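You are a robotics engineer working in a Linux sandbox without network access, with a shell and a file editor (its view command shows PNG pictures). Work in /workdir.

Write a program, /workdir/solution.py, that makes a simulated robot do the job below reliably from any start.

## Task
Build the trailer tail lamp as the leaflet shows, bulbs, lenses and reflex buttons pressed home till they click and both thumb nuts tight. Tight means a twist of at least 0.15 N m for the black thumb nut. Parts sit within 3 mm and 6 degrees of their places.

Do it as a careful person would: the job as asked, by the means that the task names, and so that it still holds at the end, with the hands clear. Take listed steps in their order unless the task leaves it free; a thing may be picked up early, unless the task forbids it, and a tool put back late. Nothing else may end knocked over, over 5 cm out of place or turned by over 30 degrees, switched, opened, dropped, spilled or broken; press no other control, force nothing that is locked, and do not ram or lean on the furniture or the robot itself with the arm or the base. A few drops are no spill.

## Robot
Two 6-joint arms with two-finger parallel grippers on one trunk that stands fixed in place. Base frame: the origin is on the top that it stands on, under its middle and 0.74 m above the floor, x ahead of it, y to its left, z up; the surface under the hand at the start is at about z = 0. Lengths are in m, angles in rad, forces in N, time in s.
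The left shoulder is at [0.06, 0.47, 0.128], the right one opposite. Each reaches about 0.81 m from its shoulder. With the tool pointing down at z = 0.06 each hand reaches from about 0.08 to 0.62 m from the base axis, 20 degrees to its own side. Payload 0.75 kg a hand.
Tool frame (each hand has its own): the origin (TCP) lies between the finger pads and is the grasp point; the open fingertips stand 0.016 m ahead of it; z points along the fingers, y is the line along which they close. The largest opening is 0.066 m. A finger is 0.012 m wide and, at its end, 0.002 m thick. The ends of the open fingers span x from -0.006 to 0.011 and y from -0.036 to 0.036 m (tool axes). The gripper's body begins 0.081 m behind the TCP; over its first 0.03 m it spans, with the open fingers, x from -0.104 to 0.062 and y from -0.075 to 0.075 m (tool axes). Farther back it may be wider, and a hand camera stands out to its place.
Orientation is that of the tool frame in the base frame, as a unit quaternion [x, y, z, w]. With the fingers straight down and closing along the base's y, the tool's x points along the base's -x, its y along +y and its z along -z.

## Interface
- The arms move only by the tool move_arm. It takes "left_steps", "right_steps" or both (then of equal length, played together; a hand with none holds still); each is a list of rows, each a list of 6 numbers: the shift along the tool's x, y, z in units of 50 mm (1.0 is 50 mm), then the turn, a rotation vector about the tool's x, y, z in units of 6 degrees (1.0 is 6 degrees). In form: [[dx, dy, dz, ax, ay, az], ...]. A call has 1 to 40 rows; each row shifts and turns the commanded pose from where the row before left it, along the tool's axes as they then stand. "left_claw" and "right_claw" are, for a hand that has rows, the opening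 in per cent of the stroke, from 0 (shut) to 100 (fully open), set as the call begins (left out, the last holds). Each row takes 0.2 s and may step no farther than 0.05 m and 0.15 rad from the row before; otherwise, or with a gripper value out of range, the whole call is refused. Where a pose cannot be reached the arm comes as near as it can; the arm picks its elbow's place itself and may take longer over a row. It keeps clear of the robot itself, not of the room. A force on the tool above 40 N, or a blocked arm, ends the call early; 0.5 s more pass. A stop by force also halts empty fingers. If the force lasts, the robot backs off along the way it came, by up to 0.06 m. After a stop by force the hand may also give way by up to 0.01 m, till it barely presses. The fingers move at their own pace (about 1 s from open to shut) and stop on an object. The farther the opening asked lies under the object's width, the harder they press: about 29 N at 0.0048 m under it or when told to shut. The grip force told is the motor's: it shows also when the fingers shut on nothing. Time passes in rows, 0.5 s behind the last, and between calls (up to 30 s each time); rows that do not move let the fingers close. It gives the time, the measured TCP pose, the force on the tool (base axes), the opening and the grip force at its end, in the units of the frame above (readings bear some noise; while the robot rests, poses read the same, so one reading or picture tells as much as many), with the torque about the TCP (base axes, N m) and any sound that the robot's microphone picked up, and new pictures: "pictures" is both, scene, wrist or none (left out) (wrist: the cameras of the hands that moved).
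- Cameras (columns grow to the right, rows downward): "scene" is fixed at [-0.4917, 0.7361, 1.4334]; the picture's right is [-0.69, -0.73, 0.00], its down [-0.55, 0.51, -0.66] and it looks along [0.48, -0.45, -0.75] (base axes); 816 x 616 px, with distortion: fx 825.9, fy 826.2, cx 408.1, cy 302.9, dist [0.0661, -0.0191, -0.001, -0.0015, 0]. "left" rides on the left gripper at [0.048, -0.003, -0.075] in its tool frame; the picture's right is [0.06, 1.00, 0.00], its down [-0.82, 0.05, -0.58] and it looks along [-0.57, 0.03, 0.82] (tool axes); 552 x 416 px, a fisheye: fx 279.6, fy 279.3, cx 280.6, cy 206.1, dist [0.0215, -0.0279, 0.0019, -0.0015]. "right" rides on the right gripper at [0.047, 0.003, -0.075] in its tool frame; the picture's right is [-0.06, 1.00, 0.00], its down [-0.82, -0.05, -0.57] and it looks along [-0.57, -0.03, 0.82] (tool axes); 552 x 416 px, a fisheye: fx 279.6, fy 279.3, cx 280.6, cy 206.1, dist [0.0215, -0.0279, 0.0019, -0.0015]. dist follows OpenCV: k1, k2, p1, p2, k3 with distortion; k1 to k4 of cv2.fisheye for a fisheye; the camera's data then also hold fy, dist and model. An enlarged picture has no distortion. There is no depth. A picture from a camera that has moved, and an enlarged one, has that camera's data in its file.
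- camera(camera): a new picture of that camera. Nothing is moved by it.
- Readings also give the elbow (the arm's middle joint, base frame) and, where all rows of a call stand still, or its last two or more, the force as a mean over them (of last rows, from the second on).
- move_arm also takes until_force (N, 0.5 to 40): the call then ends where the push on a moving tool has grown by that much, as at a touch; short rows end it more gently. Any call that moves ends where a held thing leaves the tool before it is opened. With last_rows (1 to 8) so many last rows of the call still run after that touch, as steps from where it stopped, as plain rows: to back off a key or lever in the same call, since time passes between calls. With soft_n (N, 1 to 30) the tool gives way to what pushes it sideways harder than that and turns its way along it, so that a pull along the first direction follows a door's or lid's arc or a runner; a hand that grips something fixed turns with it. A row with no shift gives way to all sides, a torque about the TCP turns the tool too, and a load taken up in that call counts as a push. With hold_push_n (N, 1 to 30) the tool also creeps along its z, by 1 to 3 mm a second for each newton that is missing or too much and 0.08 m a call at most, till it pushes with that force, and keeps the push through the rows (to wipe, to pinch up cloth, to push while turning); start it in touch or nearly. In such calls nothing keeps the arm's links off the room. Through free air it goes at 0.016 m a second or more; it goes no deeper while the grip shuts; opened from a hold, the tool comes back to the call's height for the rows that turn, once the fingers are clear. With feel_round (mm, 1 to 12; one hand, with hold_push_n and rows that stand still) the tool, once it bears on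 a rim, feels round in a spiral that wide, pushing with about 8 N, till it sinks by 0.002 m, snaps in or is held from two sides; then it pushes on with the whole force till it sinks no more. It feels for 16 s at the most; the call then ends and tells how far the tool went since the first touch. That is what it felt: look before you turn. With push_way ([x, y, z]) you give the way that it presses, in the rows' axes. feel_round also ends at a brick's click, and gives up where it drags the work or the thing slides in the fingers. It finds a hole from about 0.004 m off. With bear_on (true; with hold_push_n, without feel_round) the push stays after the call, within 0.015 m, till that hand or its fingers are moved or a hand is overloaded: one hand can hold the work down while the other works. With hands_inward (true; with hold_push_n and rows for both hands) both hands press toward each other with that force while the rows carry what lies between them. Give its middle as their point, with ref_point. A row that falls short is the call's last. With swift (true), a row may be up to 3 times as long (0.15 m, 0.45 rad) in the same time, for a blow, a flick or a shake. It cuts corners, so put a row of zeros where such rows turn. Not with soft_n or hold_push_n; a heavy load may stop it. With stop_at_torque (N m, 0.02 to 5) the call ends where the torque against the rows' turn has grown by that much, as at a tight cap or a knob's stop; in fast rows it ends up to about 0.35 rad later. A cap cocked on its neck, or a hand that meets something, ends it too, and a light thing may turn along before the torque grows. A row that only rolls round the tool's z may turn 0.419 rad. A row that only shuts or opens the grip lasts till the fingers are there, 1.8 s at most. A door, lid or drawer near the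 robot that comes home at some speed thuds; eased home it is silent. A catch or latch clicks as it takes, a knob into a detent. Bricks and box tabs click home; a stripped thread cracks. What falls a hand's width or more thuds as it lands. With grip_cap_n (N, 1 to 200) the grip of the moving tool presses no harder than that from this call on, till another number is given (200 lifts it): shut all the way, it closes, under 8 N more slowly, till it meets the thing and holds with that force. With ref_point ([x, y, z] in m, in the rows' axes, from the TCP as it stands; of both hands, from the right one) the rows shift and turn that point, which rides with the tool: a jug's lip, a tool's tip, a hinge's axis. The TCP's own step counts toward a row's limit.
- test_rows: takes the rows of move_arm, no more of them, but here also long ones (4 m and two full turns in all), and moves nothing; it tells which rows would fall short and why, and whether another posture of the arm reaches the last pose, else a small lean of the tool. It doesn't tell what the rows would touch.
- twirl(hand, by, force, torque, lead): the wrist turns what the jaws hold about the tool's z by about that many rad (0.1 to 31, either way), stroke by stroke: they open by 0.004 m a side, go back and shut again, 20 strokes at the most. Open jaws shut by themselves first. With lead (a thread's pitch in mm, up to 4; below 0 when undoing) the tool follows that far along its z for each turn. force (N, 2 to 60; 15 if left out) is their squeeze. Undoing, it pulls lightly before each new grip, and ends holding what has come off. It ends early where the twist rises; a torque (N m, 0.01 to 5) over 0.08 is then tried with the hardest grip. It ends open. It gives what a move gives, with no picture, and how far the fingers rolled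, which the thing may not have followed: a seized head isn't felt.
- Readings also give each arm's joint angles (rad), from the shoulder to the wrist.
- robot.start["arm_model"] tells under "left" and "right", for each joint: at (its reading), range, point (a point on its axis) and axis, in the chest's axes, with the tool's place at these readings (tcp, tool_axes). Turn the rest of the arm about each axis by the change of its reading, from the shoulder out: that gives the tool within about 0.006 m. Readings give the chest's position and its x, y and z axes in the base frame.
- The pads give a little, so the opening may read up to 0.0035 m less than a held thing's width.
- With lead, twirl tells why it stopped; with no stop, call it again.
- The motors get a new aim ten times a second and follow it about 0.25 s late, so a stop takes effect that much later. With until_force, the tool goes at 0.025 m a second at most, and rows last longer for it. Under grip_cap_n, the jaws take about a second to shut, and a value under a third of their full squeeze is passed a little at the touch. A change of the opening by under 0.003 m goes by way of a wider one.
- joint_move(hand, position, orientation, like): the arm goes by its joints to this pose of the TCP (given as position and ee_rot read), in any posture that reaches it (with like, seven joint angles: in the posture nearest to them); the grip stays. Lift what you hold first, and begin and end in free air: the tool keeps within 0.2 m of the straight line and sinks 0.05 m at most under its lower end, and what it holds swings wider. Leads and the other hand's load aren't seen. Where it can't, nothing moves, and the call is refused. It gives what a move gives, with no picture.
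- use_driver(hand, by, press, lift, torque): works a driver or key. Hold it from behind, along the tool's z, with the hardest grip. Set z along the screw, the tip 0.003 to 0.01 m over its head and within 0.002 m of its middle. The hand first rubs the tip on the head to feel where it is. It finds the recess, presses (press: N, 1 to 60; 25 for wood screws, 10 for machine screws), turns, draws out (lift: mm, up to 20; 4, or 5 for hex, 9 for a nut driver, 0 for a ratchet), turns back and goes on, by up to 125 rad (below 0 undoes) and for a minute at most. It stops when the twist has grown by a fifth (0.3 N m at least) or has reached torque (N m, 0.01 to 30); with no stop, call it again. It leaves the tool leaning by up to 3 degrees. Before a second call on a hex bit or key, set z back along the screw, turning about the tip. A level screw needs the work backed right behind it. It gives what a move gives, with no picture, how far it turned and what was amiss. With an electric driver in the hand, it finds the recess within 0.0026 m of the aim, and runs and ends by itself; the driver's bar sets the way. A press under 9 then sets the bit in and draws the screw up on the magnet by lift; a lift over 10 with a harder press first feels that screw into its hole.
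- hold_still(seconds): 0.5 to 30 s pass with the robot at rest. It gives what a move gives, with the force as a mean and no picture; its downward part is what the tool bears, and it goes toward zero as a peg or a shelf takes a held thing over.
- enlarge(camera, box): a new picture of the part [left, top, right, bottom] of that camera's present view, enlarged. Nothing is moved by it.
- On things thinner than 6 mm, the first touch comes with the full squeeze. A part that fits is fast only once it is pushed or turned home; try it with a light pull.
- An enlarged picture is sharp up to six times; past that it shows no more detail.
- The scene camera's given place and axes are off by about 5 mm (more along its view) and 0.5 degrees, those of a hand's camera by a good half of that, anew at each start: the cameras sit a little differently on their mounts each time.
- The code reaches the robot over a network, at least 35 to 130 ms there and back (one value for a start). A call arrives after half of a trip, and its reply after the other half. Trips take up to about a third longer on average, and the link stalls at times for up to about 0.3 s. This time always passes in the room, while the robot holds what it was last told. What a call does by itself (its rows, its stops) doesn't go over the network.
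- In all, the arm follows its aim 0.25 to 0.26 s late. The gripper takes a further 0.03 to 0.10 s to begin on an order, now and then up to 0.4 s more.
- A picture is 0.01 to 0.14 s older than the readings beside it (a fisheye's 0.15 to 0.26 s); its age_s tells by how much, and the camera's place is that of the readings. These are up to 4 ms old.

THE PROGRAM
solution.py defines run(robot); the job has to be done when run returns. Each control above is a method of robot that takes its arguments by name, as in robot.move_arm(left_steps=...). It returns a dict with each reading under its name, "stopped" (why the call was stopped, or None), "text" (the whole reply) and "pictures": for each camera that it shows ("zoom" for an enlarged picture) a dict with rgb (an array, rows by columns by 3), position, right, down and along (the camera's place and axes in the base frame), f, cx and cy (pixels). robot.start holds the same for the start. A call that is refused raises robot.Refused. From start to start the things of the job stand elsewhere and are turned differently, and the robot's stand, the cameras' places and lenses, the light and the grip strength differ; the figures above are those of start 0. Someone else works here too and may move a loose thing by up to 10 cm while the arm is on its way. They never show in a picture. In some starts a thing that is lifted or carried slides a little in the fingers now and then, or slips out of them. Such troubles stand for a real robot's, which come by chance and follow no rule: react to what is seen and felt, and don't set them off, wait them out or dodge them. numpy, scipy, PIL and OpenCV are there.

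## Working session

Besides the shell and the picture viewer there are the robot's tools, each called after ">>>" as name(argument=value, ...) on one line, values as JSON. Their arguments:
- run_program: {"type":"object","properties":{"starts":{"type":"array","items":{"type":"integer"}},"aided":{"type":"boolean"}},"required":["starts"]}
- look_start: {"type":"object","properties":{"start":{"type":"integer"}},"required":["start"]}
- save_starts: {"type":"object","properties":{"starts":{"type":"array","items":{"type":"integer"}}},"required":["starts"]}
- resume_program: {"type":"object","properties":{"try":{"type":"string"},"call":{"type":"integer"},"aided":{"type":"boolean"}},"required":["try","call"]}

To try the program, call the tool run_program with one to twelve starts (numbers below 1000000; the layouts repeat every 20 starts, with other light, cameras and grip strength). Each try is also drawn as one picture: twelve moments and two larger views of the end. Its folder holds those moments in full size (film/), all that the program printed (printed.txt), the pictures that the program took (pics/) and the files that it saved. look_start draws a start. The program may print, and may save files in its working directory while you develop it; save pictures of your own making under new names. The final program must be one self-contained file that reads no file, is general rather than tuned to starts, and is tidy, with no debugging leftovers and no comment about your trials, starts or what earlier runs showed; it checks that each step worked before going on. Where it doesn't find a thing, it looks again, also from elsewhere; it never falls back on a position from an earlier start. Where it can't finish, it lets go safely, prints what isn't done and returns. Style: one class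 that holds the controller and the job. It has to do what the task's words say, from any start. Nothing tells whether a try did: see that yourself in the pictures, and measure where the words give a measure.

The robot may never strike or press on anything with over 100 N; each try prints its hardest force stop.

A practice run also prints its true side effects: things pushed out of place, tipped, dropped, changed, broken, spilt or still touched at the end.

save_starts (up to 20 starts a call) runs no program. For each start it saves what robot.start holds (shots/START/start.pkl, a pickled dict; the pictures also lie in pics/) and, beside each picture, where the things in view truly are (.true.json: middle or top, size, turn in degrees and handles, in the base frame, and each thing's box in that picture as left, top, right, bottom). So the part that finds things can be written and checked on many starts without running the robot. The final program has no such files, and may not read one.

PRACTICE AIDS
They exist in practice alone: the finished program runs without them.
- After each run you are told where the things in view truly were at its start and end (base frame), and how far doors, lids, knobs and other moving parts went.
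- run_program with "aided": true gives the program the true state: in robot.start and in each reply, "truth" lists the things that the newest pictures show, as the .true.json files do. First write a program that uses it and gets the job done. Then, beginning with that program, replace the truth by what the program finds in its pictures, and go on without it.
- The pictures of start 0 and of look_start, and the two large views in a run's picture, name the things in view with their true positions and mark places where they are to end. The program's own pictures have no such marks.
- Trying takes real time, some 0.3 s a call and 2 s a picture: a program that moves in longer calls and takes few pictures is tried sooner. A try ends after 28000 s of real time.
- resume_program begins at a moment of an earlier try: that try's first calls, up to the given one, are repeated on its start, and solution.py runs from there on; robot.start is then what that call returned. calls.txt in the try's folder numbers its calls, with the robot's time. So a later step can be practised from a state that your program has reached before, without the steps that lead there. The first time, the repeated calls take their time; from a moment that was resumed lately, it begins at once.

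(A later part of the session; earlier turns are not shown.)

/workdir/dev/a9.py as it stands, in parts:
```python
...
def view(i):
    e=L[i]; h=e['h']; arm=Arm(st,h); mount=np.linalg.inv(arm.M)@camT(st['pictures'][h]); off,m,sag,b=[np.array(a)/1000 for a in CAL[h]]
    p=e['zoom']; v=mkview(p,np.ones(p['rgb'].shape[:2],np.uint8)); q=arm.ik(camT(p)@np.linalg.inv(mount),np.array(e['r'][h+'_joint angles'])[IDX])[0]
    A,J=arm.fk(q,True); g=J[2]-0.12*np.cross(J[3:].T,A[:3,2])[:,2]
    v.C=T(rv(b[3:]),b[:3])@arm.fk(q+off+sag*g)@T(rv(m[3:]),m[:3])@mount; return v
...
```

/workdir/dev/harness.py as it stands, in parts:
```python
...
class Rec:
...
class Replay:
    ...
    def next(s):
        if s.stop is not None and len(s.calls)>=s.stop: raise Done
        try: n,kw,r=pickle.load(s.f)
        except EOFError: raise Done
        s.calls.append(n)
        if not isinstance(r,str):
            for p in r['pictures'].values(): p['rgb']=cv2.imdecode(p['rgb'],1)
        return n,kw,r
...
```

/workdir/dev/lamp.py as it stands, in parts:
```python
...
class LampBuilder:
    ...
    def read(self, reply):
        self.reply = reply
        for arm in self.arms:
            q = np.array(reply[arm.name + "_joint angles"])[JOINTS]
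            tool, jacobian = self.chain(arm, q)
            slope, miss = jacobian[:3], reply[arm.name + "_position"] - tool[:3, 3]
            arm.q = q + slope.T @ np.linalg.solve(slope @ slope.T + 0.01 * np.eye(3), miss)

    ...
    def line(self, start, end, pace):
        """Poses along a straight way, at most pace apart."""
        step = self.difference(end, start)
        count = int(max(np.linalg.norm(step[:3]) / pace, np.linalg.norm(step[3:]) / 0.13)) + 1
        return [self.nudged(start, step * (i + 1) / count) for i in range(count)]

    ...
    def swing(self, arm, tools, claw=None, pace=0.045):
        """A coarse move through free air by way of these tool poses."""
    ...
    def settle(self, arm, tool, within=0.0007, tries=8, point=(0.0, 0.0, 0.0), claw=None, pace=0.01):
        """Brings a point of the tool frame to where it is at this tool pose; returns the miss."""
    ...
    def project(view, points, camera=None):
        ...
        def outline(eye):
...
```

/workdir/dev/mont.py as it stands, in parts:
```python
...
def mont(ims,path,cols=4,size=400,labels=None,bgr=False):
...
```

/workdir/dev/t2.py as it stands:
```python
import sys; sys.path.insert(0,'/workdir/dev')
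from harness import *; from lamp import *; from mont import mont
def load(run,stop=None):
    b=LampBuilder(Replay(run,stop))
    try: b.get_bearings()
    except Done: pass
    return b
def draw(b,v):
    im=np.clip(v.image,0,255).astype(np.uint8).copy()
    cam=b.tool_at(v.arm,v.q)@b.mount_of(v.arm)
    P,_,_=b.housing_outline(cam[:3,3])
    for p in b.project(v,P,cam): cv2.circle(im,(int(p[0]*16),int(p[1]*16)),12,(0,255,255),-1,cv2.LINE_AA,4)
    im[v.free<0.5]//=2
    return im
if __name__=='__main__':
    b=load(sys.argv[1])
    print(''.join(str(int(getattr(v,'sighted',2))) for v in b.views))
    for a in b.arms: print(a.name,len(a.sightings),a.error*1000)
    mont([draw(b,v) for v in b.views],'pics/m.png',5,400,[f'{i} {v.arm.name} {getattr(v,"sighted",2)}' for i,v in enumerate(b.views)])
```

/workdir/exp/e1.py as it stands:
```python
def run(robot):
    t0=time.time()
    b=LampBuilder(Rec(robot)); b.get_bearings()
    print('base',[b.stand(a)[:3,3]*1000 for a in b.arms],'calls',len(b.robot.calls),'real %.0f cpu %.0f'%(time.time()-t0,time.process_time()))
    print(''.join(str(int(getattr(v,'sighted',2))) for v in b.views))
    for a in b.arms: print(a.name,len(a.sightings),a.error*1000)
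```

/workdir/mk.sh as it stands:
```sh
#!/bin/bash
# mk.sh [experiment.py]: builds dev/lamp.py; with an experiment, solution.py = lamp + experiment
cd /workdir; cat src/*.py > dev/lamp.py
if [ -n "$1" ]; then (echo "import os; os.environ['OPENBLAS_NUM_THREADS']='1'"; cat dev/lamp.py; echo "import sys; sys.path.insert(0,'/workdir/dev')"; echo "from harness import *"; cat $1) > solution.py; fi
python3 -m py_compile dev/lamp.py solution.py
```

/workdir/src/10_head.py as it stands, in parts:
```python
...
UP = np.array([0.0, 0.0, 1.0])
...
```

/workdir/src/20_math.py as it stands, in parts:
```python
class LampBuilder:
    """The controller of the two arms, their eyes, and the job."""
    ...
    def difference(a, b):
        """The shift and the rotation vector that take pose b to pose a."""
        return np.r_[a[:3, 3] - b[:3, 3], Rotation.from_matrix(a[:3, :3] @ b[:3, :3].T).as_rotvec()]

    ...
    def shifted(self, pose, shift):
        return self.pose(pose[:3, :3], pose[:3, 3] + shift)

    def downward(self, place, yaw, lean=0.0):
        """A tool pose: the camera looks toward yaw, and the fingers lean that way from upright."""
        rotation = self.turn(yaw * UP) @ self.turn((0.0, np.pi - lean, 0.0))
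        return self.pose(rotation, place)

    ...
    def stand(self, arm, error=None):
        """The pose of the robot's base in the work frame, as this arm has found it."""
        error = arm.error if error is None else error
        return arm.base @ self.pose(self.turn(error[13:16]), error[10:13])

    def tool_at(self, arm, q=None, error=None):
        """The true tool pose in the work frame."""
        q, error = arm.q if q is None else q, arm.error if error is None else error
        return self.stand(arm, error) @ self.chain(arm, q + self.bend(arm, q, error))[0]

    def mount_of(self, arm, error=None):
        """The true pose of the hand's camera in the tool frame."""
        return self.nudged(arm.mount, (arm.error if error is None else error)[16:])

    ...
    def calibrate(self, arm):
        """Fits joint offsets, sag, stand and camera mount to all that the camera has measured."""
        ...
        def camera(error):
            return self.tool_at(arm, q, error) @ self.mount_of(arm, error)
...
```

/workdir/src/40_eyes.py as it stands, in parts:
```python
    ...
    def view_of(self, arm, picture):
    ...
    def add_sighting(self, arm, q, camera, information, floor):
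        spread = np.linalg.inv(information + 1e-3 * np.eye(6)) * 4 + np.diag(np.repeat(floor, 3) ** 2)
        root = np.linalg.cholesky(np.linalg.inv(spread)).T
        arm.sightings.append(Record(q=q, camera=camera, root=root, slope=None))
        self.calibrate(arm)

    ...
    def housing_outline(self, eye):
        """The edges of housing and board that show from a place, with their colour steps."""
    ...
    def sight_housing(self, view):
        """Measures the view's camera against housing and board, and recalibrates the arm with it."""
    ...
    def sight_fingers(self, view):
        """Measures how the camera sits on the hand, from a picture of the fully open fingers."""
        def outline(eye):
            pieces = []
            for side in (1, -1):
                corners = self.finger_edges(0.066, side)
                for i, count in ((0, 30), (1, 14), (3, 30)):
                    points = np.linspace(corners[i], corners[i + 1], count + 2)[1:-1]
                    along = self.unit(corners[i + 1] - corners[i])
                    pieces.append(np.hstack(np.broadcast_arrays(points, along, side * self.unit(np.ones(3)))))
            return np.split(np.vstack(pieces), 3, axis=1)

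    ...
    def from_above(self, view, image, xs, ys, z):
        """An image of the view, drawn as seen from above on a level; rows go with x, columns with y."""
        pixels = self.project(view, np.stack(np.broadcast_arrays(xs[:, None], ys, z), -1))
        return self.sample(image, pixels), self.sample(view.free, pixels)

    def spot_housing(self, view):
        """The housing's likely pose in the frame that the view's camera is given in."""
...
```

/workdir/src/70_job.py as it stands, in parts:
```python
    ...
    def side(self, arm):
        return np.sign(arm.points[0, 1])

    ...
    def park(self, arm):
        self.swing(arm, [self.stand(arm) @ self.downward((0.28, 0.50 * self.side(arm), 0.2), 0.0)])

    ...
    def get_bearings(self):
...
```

```bash
cd /workdir; python3 - <<'E'
s=open('src/40_eyes.py').read()
s=s.replace("""        spread = np.linalg.inv(information + 1e-3 * np.eye(6)) * 4 + np.diag(np.repeat(floor, 3) ** 2)
        root = np.linalg.cholesky(np.linalg.inv(spread)).T
""","""        floor = np.repeat(floor, 3)
        values, vectors = np.linalg.eigh(np.outer(floor, floor) * information / 4)
        root = np.sqrt(np.abs(values) / (1 + np.abs(values)))[:, None] * vectors.T / floor
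""")
open('src/40_eyes.py','w').write(s)
E
./mk.sh exp/e1.py; cat >> dev/t2.py <<'E'
    for a in b.arms:
        print(b.stand(a)[:3,3]*1000)
        for s in a.sightings:
            c=b.mount_of(a)
            if s.q is not None: c=b.tool_at(a,s.q)@c
            d=b.difference(c,s.camera); print(d*1000,'%.1f'%np.sum((s.root@d)**2), s.q)
E
python3 dev/t2.py runs/009_start1
```

```text
211111111101211111111101
left 11 [ 0.18  1.71  2.   -7.61 11.87 -5.25  3.67 11.74 -0.14  4.4   1.   -4.74 -1.9   2.28 -2.14 -2.77 -0.85  2.41  2.16 -2.91  0.62 -0.15]
right 11 [   2.07   -2.06   -3.77 -100.79   -1.5    28.74    1.04   12.74    0.26    3.99  -36.16   16.22   -2.29   -4.71    3.53   29.27   -1.96    2.21    3.06   -3.93    6.05    0.42]
[-399.     85.26   -1.9 ]
[ 0.03  0.03  0.19 -0.14 -0.71  0.99] 0.8 [ 1.13  0.52  0.89 -0.    1.76  1.13]
[ 0.12 -0.05 -0.36 -1.41 -0.44 -1.48] 0.8 [0.95 0.61 0.9  0.01 1.61 0.18]
[ 0.34  0.23 -0.18  0.36  0.01 -0.74] 1.3 [ 0.92  0.63  0.9   0.01  1.59 -0.82]
[-0.37 -0.22 -0.51  0.78 -1.73  1.4 ] 1.0 [0.97 0.7  0.85 0.01 1.58 1.32]
[-0.19 -0.06  0.3   0.25  0.14  1.01] 0.9 [1.17 0.62 0.86 0.   1.68 1.18]
[ 0.07 -0.34 -0.44  1.23  1.29  0.61] 1.2 [ 0.9  -0.09  1.84  0.01  1.39  0.92]
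[0.66 0.29 0.42 0.28 1.42 0.92] 1.8 [ 0.57 -0.02  1.74  0.01  1.4   0.58]
[ 0.29 -0.74  0.31  1.2   1.91  1.27] 0.8 [0.86 0.36 1.23 0.01 1.54 0.87]
[ 0.07 -0.35  0.08  0.27  0.66  0.33] 0.3 [0.81 0.58 0.87 0.01 1.67 0.83]
[-0.03  0.07  0.13  0.02  0.58  0.4 ] 0.1 [0.49 0.43 1.16 0.02 1.57 0.5 ]
[ 0.17 -1.03 -0.06 -0.32 -0.84 -3.24] 5.4 [ 0.51  0.13  1.61  0.01  1.4  -1.05]
[-416.16   86.22   -2.29]
[ 0.65  0.13  0.04 -0.04  2.54  0.05] 0.4 [0.84 0.55 0.85 0.   1.74 0.85]
[-0.53 -0.36 -0.36  0.91 -2.93  1.16] 0.9 [ 0.69  0.37  1.36  0.1   1.44 -0.09]
[-0.09  0.07  0.2   0.1  -0.76 -0.59] 0.5 [ 0.64  0.31  1.48  0.1   1.38 -1.1 ]
[-0.37  0.12 -0.41  0.15 -3.16  0.42] 1.3 [0.72 0.4  1.37 0.1  1.38 1.07]
[-0.22 -0.45 -0.18 -0.07 -0.6   1.26] 0.7 [0.95 0.04 1.71 0.1  1.41 0.96]
[-0.1  -0.72 -0.52 -0.67  0.9   1.19] 2.2 [ 0.33 -0.45  2.18  0.11  1.42  0.33]
[ 0.47 -0.92  0.05  2.02  0.65 -0.91] 2.4 [ 0.02 -0.18  1.94  0.12  1.39  0.02]
[0.6  0.08 0.14 0.61 1.76 0.94] 0.5 [ 0.49 -0.02  1.76  0.11  1.41  0.49]
[0.37 0.13 0.25 0.28 0.53 0.59] 0.8 [0.54 0.58 0.88 0.11 1.69 0.54]
[-0.44  0.06  0.01 -0.52  0.66 -0.11] 1.2 [0.08 0.25 1.44 0.12 1.48 0.08]
[-0.12  0.09 -0.34  1.    0.55 -0.36] 0.5 [ 0.02 -0.02  1.81  0.12  1.37 -1.54]
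```

View /workdir/pics/m.png

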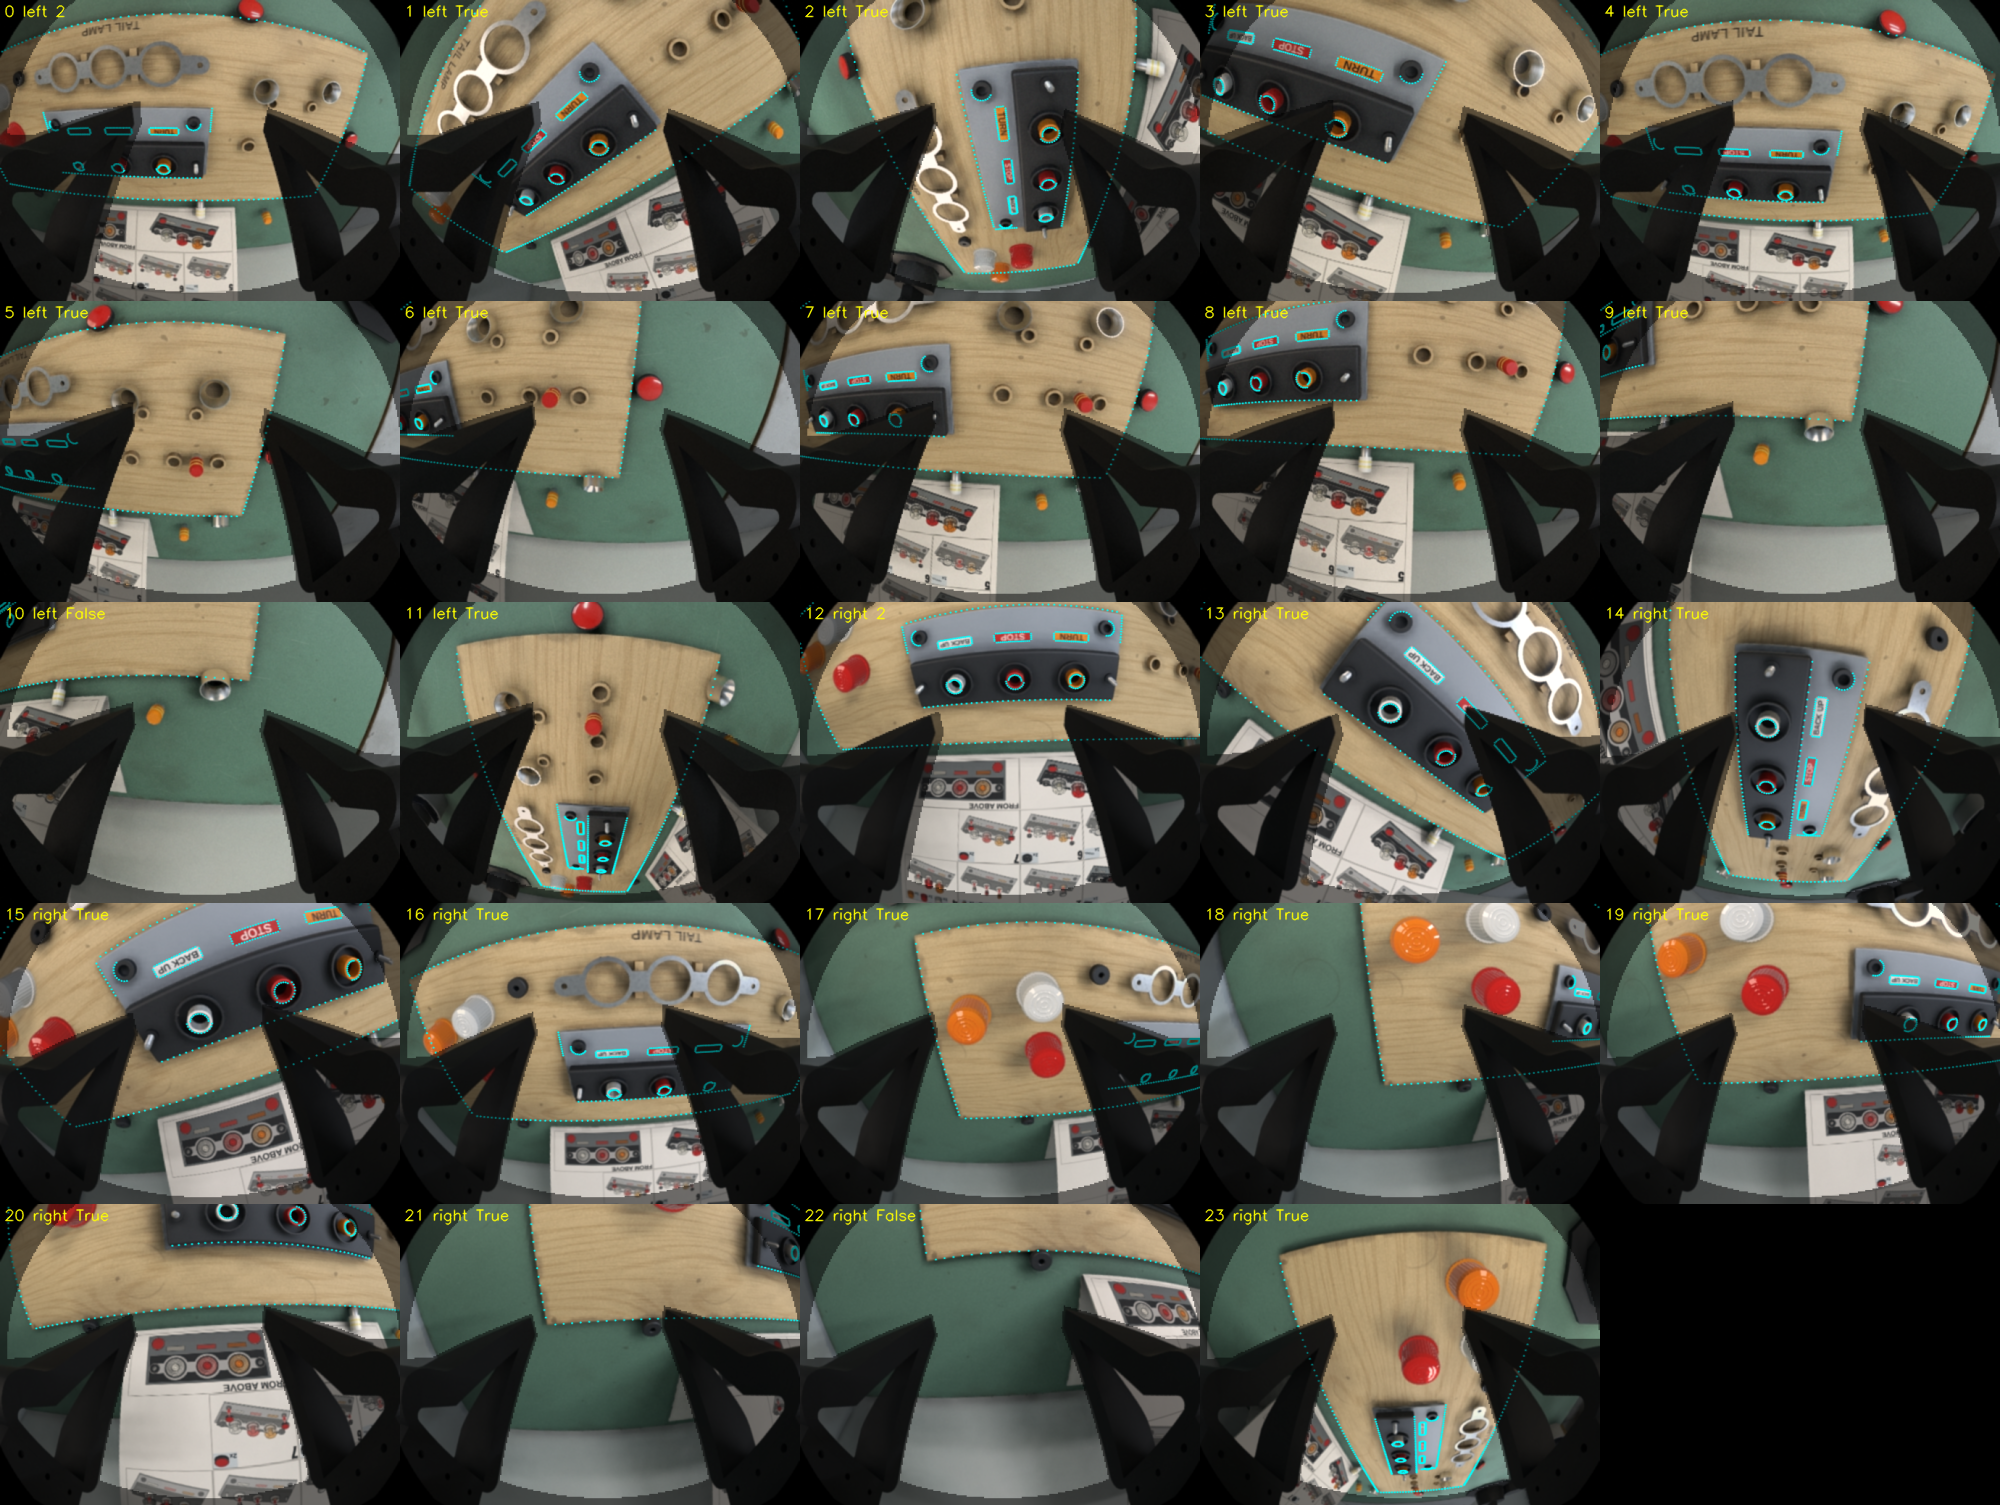

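```bash
cd /workdir; cat > dev/t3.py <<'E'
import sys; sys.path.insert(0,'/workdir/dev')
from t2 import *
ims=[]
old=LampBuilder.track
def track(self,view,outline,reaches,doubt,mask):
    c0=view.camera
    f=old(self,view,outline,reaches,doubt,mask)
    if view.dist is None:
        im=np.clip(view.image,0,255).astype(np.uint8).copy(); P,_,_=outline(None)
        for c,col in ((c0,(255,0,0)),(view.camera,(0,255,255))):
            for p in self.project(view,P,c): cv2.circle(im,(int(p[0]*16),int(p[1]*16)),16,col,-1,cv2.LINE_AA,4)
        ims.append(im); print(f.share,f.count,self.difference(view.camera,view.arm.mount)*1000)
    return f
LampBuilder.track=track
for r in sys.argv[1:]: load(r)
mont(ims[:12],'pics/m.png',4,480)
E
python3 dev/t3.py runs/009_start1
```

```text
0.1833456866980839 22.00148240377007 [ 1.01  0.85 -4.   -3.19  0.15 -0.92]
0.1314234561114988 13.668039435595874 [-3.7  -2.28  2.65 -2.    0.93 -0.41]
0.12497188439920585 13.371991630715026 [-1.8   6.67  0.76 -3.82  0.47  0.67]
0.06256346789624118 6.694291064897806 [-8.56 -5.07 -3.03 -3.91 -0.14  0.21]
0.22403073876046084 27.555780867536683 [ 1.12  3.96 -5.79 -2.11  0.54  0.19]
0.19738278808555826 23.88331735835255 [-6.78  8.41 -6.99 -4.44  6.21 -0.65]
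0.09999420620956737 10.899368476842843 [-4.19  8.98  1.11 -3.93  5.68  0.12]
0.10487483810115177 10.69723348631748 [-4.36 -3.25  1.68 -3.74  5.38  0.8 ]
0.05913472478527065 6.209146102453418 [-3.78  7.5   3.6  -4.1   5.46  0.17]
0.2336881755407891 32.2489682246289 [ -0.43   3.35 -15.28  -5.97   6.32   1.35]
```

View /workdir/pics/m.png

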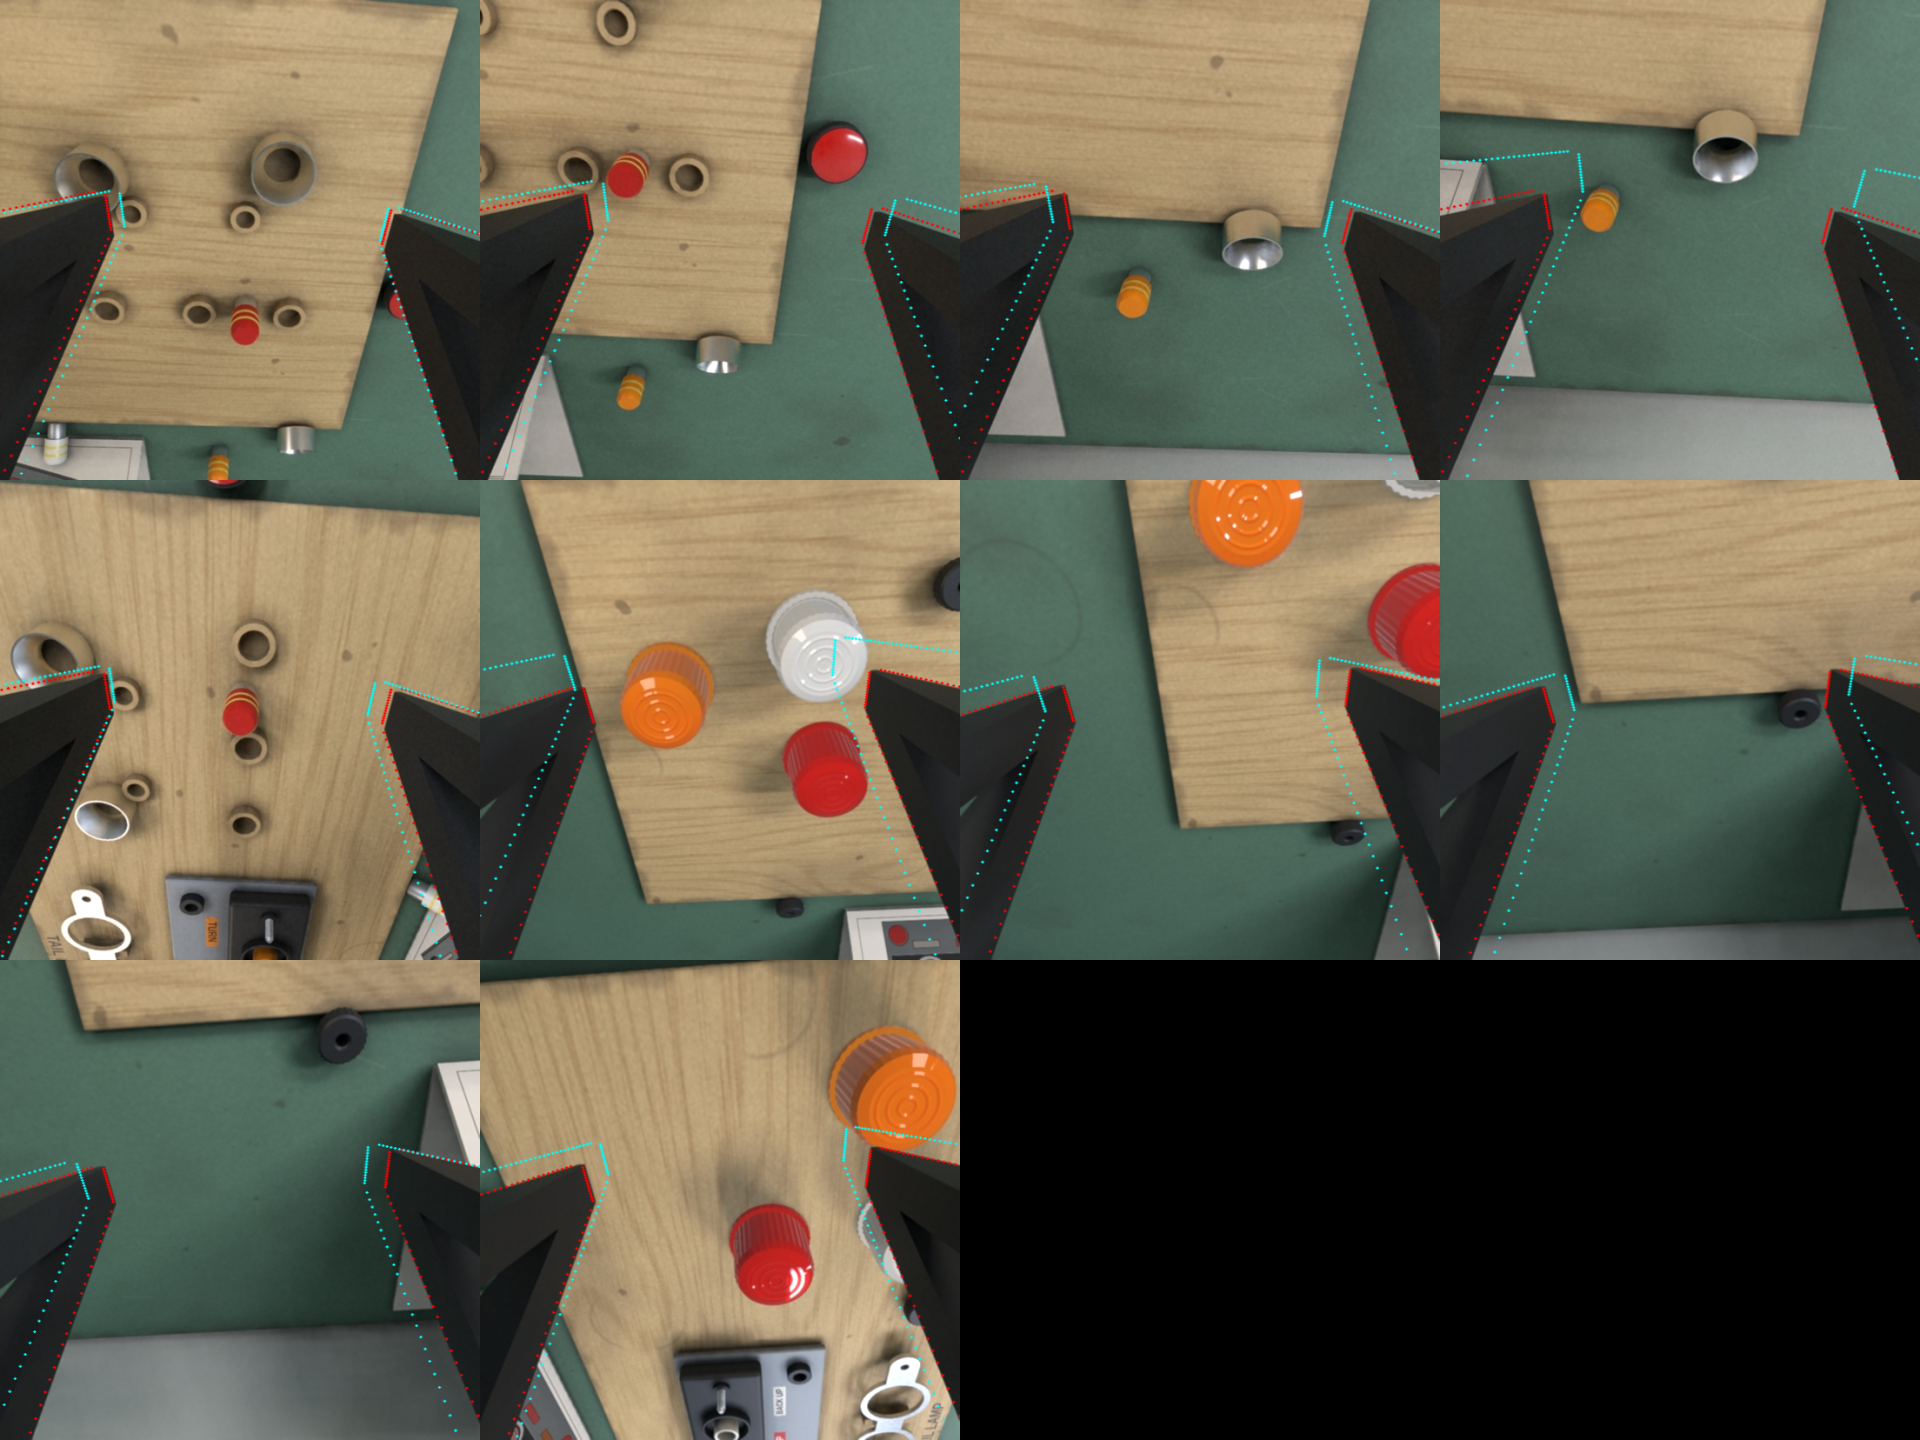

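```bash
cd /workdir; sed -i 's/points, along, side \* self.unit(np.ones(3))/points, along, -side * self.unit(np.ones(3))/' src/40_eyes.py; ./mk.sh exp/e1.py
cat > dev/t2.py <<'E'
import sys; sys.path.insert(0,'/workdir/dev')
from harness import *; from lamp import *; from mont import mont
import json
def load(run,stop=None,fingers=True):
    "all pictures of a run, calibrated in order, whatever the calls were"
    R=Replay(run,stop); b=LampBuilder(R); b.zooms=[]; b.all=[]
    try:
        while 1:
            n,k,r=R.next()
            if isinstance(r,str): continue
            if 'left_position' in r: b.read(r)
            if n not in('camera','enlarge'): continue
            a=b.arms[k['camera']=='right']
            v=b.view_of(a,list(r['pictures'].values())[0]); v.n=len(R.calls); b.all.append(v)
            if n=='camera':
                a.lens=v
                if not a.sightings:
                    a.base=np.eye(4); b.calibrate(a); v=b.view_of(a,list(r['pictures'].values())[0]); sc,P=b.spot_housing(v); a.base=np.linalg.inv(P); v.camera=a.base@v.camera; b.calibrate(a)
                    if sc<0.25: continue
                v.sighted=b.sight_housing(v)
                if a.sightings: b.views.append(v)
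            else:
                b.zooms.append(v)
                if fingers and not any(s.q is None for s in a.sightings): b.sight_fingers(v)
    except Done: pass
    for v in b.views+b.zooms: v.camera=b.tool_at(v.arm,v.q)@b.mount_of(v.arm)
    return b
def truth(run):
    s=int(run.rstrip('/').split('start')[-1])%20
    d=json.load(open(f'/workdir/shots/{s}/pics/000_scene.true.json'))['things']
    for c in ('left','right'):
        for t in json.load(open(f'/workdir/shots/{s}/pics/000_{c}.true.json'))['things']:
            if not any(t['centre']==u['centre'] for u in d): d.append(t)
    H=np.array([t['centre'] for t in d if 'housing' in t['name']][0])*[1,1,0]
    for t in d: t['c']=np.array(t['centre'])-H
    return d
def draw(b,v):
    im=np.clip(v.image,0,255).astype(np.uint8).copy()
    cam=b.tool_at(v.arm,v.q)@b.mount_of(v.arm)
    P,_,_=b.housing_outline(cam[:3,3])
    for p in b.project(v,P,cam): cv2.circle(im,(int(p[0]*16),int(p[1]*16)),12,(0,255,255),-1,cv2.LINE_AA,4)
    im[v.free<0.5]//=2
    return im
if __name__=='__main__':
    b=load(sys.argv[1])
    print(''.join(str(int(getattr(v,'sighted',2))) for v in b.views))
    for a in b.arms: print(a.name,len(a.sightings),a.error*1000)
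    mont([draw(b,v) for v in b.views],'pics/m.png',5,400,[f'{i} {v.arm.name} {getattr(v,"sighted",2)}' for i,v in enumerate(b.views)])
    for a in b.arms:
        print(b.stand(a)[:3,3]*1000)
        for s in a.sightings:
            c=b.mount_of(a)
            if s.q is not None: c=b.tool_at(a,s.q)@c
            d=b.difference(c,s.camera); print(d*1000,'%.1f'%np.sum((s.root@d)**2), s.q)
E
cat > dev/t4.py <<'E'
from t2 import *
ims=[]
for r in sys.argv[1:]:
    b=load(r)
    for a in b.arms:
        s=[s for s in a.sightings if s.q is None]
        print(r,b.stand(a)[:3,3]*1000,a.error[16:]*1000,[b.difference(b.mount_of(a),x.camera)*1000 for x in s])
    xs=np.arange(-0.25,0.32,0.0007); ys=np.arange(-0.5,0.5,0.0007); acc=[]
    for v in b.views:
        c,f=b.from_above(v,v.image,xs,ys,0.021)
        d=np.hypot(xs[:,None]-v.camera[0,3],ys-v.camera[1,3]); w=(f>0.99)*np.exp(-d/0.03); acc.append((c*w[...,None],w))
    im=np.clip(sum(a for a,_ in acc)/(sum(w for _,w in acc)[...,None]+1e-12),0,255).astype(np.uint8)
    for x in np.arange(-0.2,0.31,0.05): cv2.line(im,(0,int((x+0.25)/0.0007)),(10,int((x+0.25)/0.0007)),(255,255,0))
    ims.append(im)
cv2.imwrite('pics/m.png',np.vstack(ims)[:,:,::-1])
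E
python3 dev/t4.py runs/009_start1 runs/009_start9
```

```text
runs/009_start1 [-398.22   85.65   -1.81] [ 0.01  1.64  2.26 -3.46 -0.46 -2.93] [array([-0.37,  0.37, -0.22,  0.61,  3.36,  1.92])]
runs/009_start1 [-415.88   86.43   -3.33] [-1.55  2.11  1.88 -4.27  5.09  0.73] [array([-0.3 , -0.11, -0.18, -1.9 ,  3.05, -0.9 ])]
runs/009_start9 [-347.67  -15.59   -1.13] [-2.26  0.79  2.55  0.08 -3.27 -0.36] [array([-0.38,  0.25, -0.2 ,  1.96,  2.64,  1.08])]
runs/009_start9 [-347.44  -14.82   -0.06] [-2.71 -1.84  0.03 -6.85 -2.88  1.92] [array([-0.32,  0.03, -0.18, -2.92,  3.11, -0.92])]
```

View /workdir/pics/m.png

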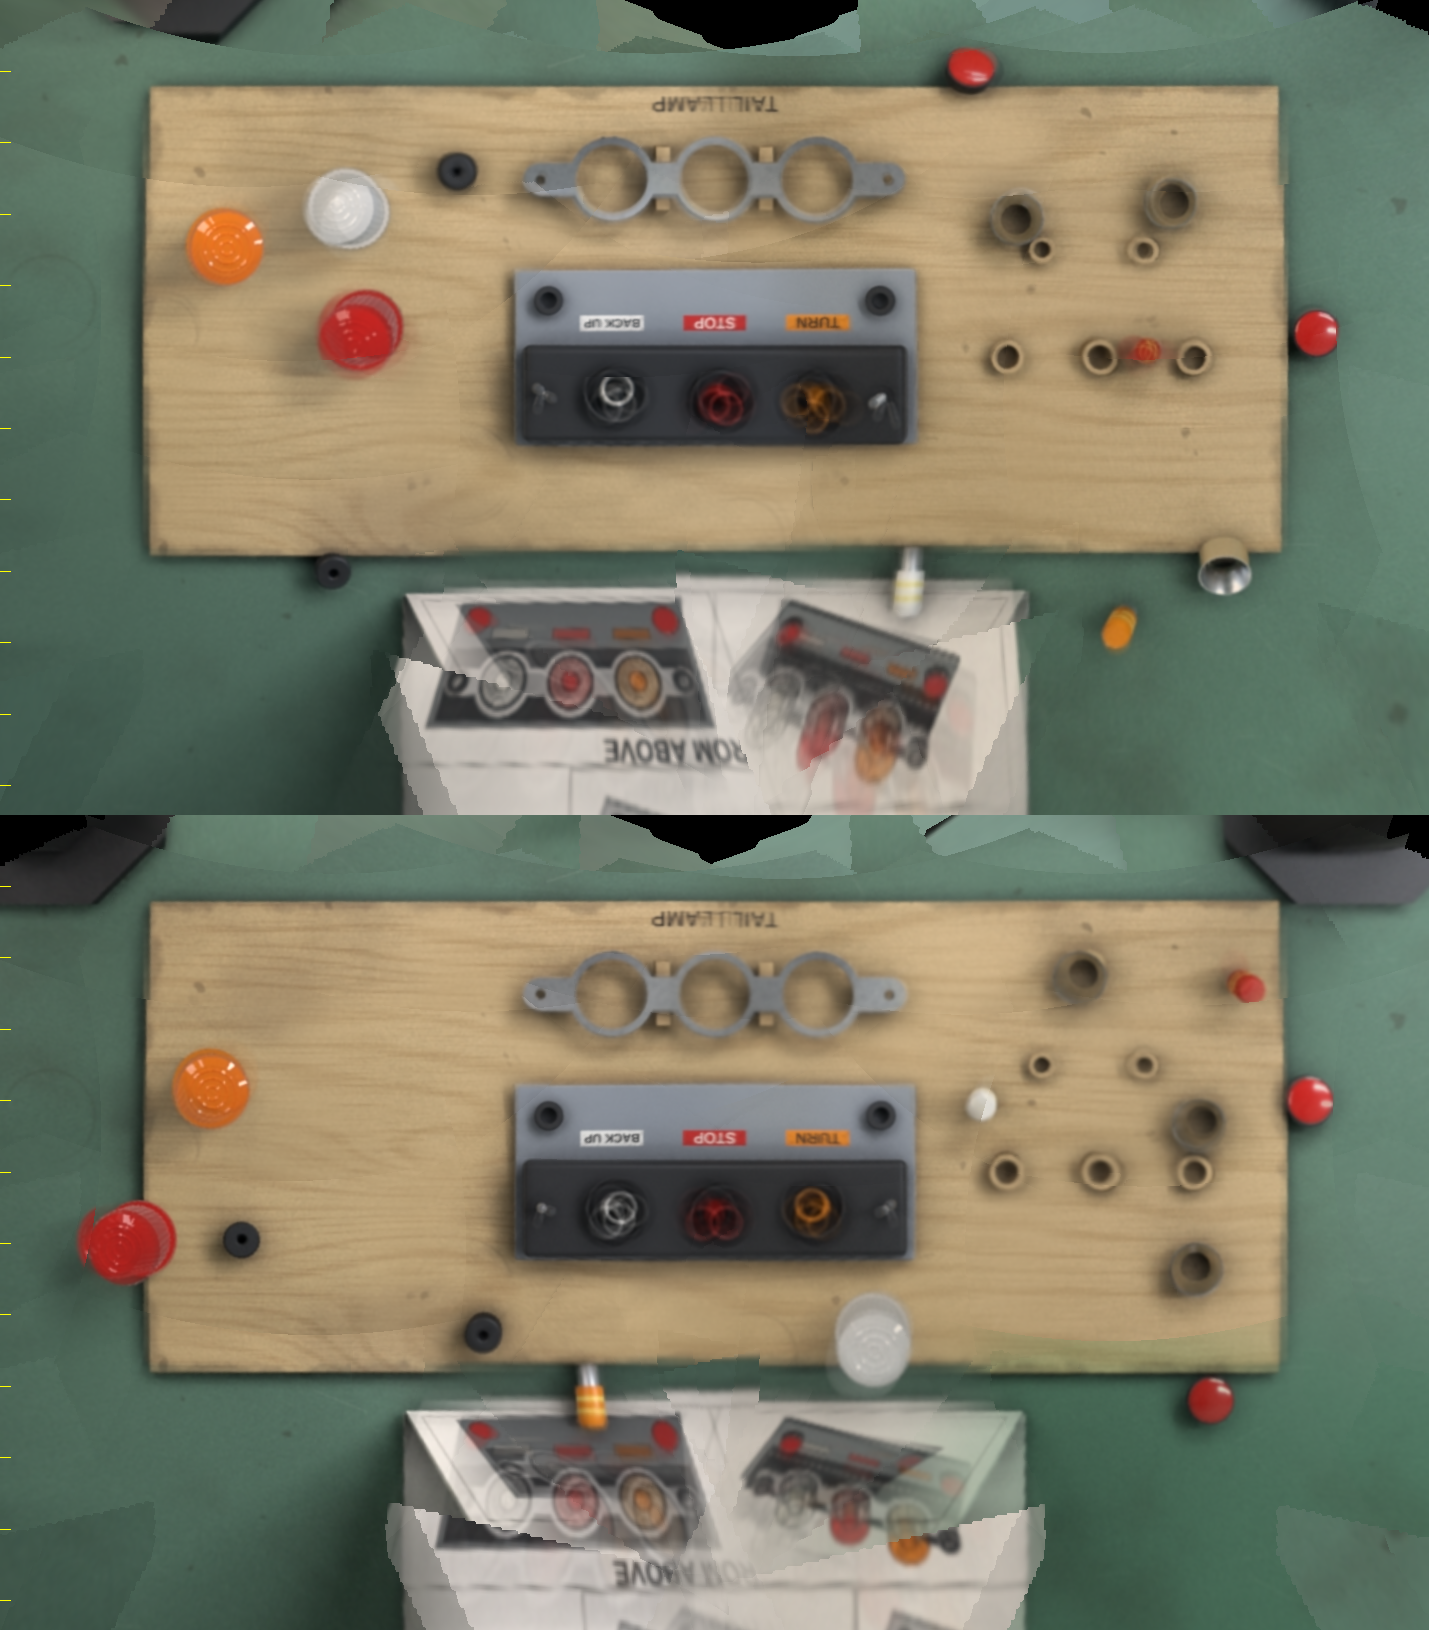

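```bash
cd /workdir; cat >> dev/harness.py <<'E'
import json
def save(b,tag=''):
    "the builder's state, named by the count of calls so far"
    r=b.robot; n=getattr(b,'n0',0)+len(r.calls); d={k:v for k,v in b.__dict__.items() if k!='robot' and not callable(v)}
    pickle.dump(d,open(f'ck{n}.pkl','wb')); print('checkpoint',n,tag)
def restore(cls,robot,run,n):
    b=cls.__new__(cls); b.__dict__.update(pickle.load(open(f'/workdir/runs/{run}/ck{n}.pkl','rb'))); b.robot=Rec(robot); b.n0=n; return b
def truth(s=None):
    if s is None: s=os.getcwd()
    if isinstance(s,str): s=int(s.rstrip('/').split('start')[-1].split('_')[0])
    s%=20
    d=json.load(open(f'/workdir/shots/{s}/pics/000_scene.true.json'))['things']
    for c in ('left','right'):
        for t in json.load(open(f'/workdir/shots/{s}/pics/000_{c}.true.json'))['things']:
            if not any(t['centre']==u['centre'] for u in d): d.append(t)
    H=np.array([t['centre'] for t in d if 'housing' in t['name']][0])*[1,1,0]
    for t in d: t['c']=np.array(t['centre'])-H
    return d
E
python3 - <<'E'
import re
s=open('/workdir/dev/t2.py').read()
s=s[:s.index('def truth')]+s[s.index('def draw'):]
open('/workdir/dev/t2.py','w').write(s)
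E
cat > exp/e2.py <<'E'
def run(robot):
    b=LampBuilder(Rec(robot)); b.get_bearings(); save(b)
    rng=np.random.default_rng(0)
    old=b.step_to
    def st(arm,q,*a,**k):
        r=old(arm,q,*a,**k); now=b.tool_at(arm); print('   ',b.difference(now,b.tool_at(arm,q))[:3]*1000,(arm.q-q)*1000); return r
    b.step_to=st
    for arm in b.arms:
        s=b.side(arm)
        for i in range(5):
            p=np.array([rng.uniform(-0.1,0.05),s*rng.uniform(0.0,0.3),0.10]); yaw=rng.uniform(-1.5,0.5)*s
            T=b.downward(p,yaw); b.swing(arm,[b.shifted(T,0.05*UP)])
            print('hover',p); b.settle(arm,b.shifted(T,0.025*UP),0.0004,5)
            print('down'); b.settle(arm,T,0.0004,5)
        print(arm.lead*1000)
        b.park(arm)
E
./mk.sh exp/e2.py
```

```text
(no output)
```

>>> run_program(starts=[5])

```text
start 5: the program ran to its end; ended at 187 s after 156 calls; force stops 0; side effects: none; picture: runs/010_start5/film.png
truly, at the start (base frame, m): silver reflector bowl middle [0.346, 0.296, 0.019], turned -8.0 degrees; silver reflector bowl middle [0.151, 0.272, 0.019], turned -150.0 degrees; silver reflector bowl middle [0.43, 0.196, 0.019], turned -5.0 degrees; lamp bezel middle [0.175, 0.015, 0.023], turned -90.0 degrees; orange bulb middle [0.277, 0.253, 0.028], turned -72.0 degrees; amber lens middle [0.19, -0.215, 0.031], turned -177.0 degrees; red bulb middle [0.145, 0.212, 0.028], turned -95.0 degrees; red lens middle [0.264, -0.23, 0.031], turned 76.0 degrees; white bulb middle [0.365, 0.41, 0.028], turned -23.0 degrees; frosted white lens middle [0.234, -0.319, 0.031], turned -175.0 degrees; black thumb nut middle [0.098, -0.078, 0.009], turned 38.0 degrees; red reflex button middle [0.255, 0.371, 0.019], turned -26.0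 degrees; black thumb nut middle [0.427, -0.102, 0.017], turned -179.0 degrees; red reflex button middle [0.423, 0.424, 0.01], turned -79.0 degrees; tail lamp housing middle [0.3, 0.015, 0.032], turned -90.0 degrees; tail lamp job board middle [0.275, 0.015, 0.011], turned -90.0 degrees
truly, at the end (base frame, m): silver reflector bowl middle [0.346, 0.296, 0.019], turned -8.0 degrees; silver reflector bowl middle [0.151, 0.272, 0.019], turned -150.0 degrees; silver reflector bowl middle [0.43, 0.196, 0.019], turned -5.0 degrees; lamp bezel middle [0.175, 0.015, 0.023], turned -90.0 degrees; orange bulb middle [0.277, 0.253, 0.028], turned -72.0 degrees; amber lens middle [0.19, -0.215, 0.031], turned -177.0 degrees; red lens middle [0.301, -0.317, 0.031], turned 74.0 degrees; white bulb middle [0.365, 0.41, 0.028], turned -23.0 degrees; frosted white lens middle [0.234, -0.319, 0.031], turned -175.0 degrees; black thumb nut middle [0.098, -0.078, 0.009], turned 38.0 degrees; red reflex button middle [0.255, 0.371, 0.019], turned -26.0 degrees; black thumb nut middle [0.427, -0.102, 0.017], turned -179.0 degrees; red reflex button middle [0.423, 0.424, 0.01], turned -79.0 degrees
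5]
    [-0.59  0.1   0.11] [ 4.25 -0.12 -0.26 -3.52  1.79 -2.55]
    [0.98 1.69 0.34] [ -0.87  -1.68   0.5    2.42 -10.29  -3.55]
    [0.57 0.35 0.1 ] [-3.06 -0.86  0.51  3.3  -3.79 -3.55]
hover [-0.06 -0.13  0.1 ]
    [ 0.27 -1.34 -1.64] [-1.13  3.52  0.81 -2.11  4.13  0.41]
    [-0.33 -0.73 -1.75] [-0.07  3.57  1.13 -0.09  2.33  0.41]
    [-0.32 -0.63 -1.47] [ 0.02  3.09  0.81 -0.04  2.35  0.41]
    [-0.24 -0.36 -1.24] [ 0.12  2.43  0.94 -0.    0.77  0.41]
    [-0.14 -0.35 -0.77] [-0.06  1.49  0.6  -0.08  1.    0.41]
down
    [-0.01 -0.57  0.35] [ 0.29 -1.64  1.08 -1.92  1.12  0.27]
    [-0.39 -0.66 -0.94] [ 0.89  1.34  1.45 -1.65  1.39  0.27]
    [-0.73  0.96 -0.08] [ 0.34  1.44 -1.76  5.09 -0.11 -1.73]
    [-0.23  0.75  0.05] [ 0.37  1.08 -1.7   2.1  -0.37  3.27]
    [ 0.38 -0.35 -0.35] [ 0.14  0.18  1.   -2.99 -0.84 -1.73]
hover [-0.08 -0.2   0.1 ]
    [ 0.53 -0.15  0.15] [-2.1  -1.82  1.54  0.71 -2.94 -4.94]
    [ 0.32 -0.77 -0.65] [-2.37 -0.25  2.57  0.57 -1.34  3.06]
    [ 0.37 -1.15 -0.11] [-0.62  1.4  -1.2  -3.58  6.    2.06]
    [0.96 0.11 2.66] [ 0.03 -6.96 -1.46 -4.2  -0.52 -3.94]
    [-0.75 -0.68 -0.32] [ 1.81 -2.78  4.33 -1.33 -1.77  5.06]
down
    [0.54 0.95 0.25] [ 0.5   3.77 -5.4  -0.98  2.94  5.01]
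    [ 0.01  0.48 -0.46] [ 1.52  1.66 -0.26 -1.52 -1.92 -3.99]
    [-0.19  0.05  0.61] [ 1.46 -2.28  0.47 -1.54 -0.24  2.01]
    [-0.47 -0.25 -0.08] [ 0.37 -0.87  1.34  0.95  0.11  0.01]
    [ 0.15 -0.36 -0.15] [ 0.68 -0.38  1.01 -2.88 -0.36  3.01]
hover [-0.01 -0.12  0.1 ]
    [ 0.34 -0.08 -1.52] [ 0.15  2.69  1.21 -2.08 -2.27  1.36]
    [-0.94  0.61 -1.85] [ 1.09  3.37  1.34  3.33 -2.02  1.36]
    [-0.64  0.52 -1.56] [ 0.88  2.89  1.06  2.24 -1.99 -4.64]
    [-0.79 -1.31 -0.81] [ 1.52  1.49  0.58 -3.47  6.85 -2.64]
    [-0.2  -0.39 -0.4 ] [ 1.48  0.93 -0.01 -3.51  2.18  2.36]
down
    [-0.39  0.68  0.45] [-0.75 -0.12 -1.38  5.37  0.14 -2.69]
    [ 0.35 -0.11  0.09] [-0.21  0.04 -0.37 -1.4   0.08 -2.69]
hover [ 0.05 -0.21  0.1 ]
    [0.25 0.21 0.55] [-2.79  1.94 -4.59  5.67  4.96 -5.5 ]
    [-0.3   0.2  -0.16] [-1.22 -0.16  0.77  4.4  -0.74 -0.5 ]
down
    [-0.2   0.31 -1.88] [-1.18  2.2   3.58  4.41 -6.26 -0.54]
    [ 0.52 -0.43  1.15] [-1.36 -2.81 -0.14 -0.66  0.25  1.46]
    [0.48 0.5  1.11] [-1.87 -2.94  0.22  4.1  -3.44 -7.54]
    [ 0.19  0.26 -0.63] [-1.03  1.44  0.2   2.49 -2.1  -7.54]
    [-0.66 -0.65  1.2 ] [ 1.15 -5.46  3.45 -2.44  0.03  4.46]
[[  7.31  15.31   7.63   2.17   3.03   8.9 ]
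 [  1.88 -19.31  -6.55  -3.65  -2.17   9.14]]
```

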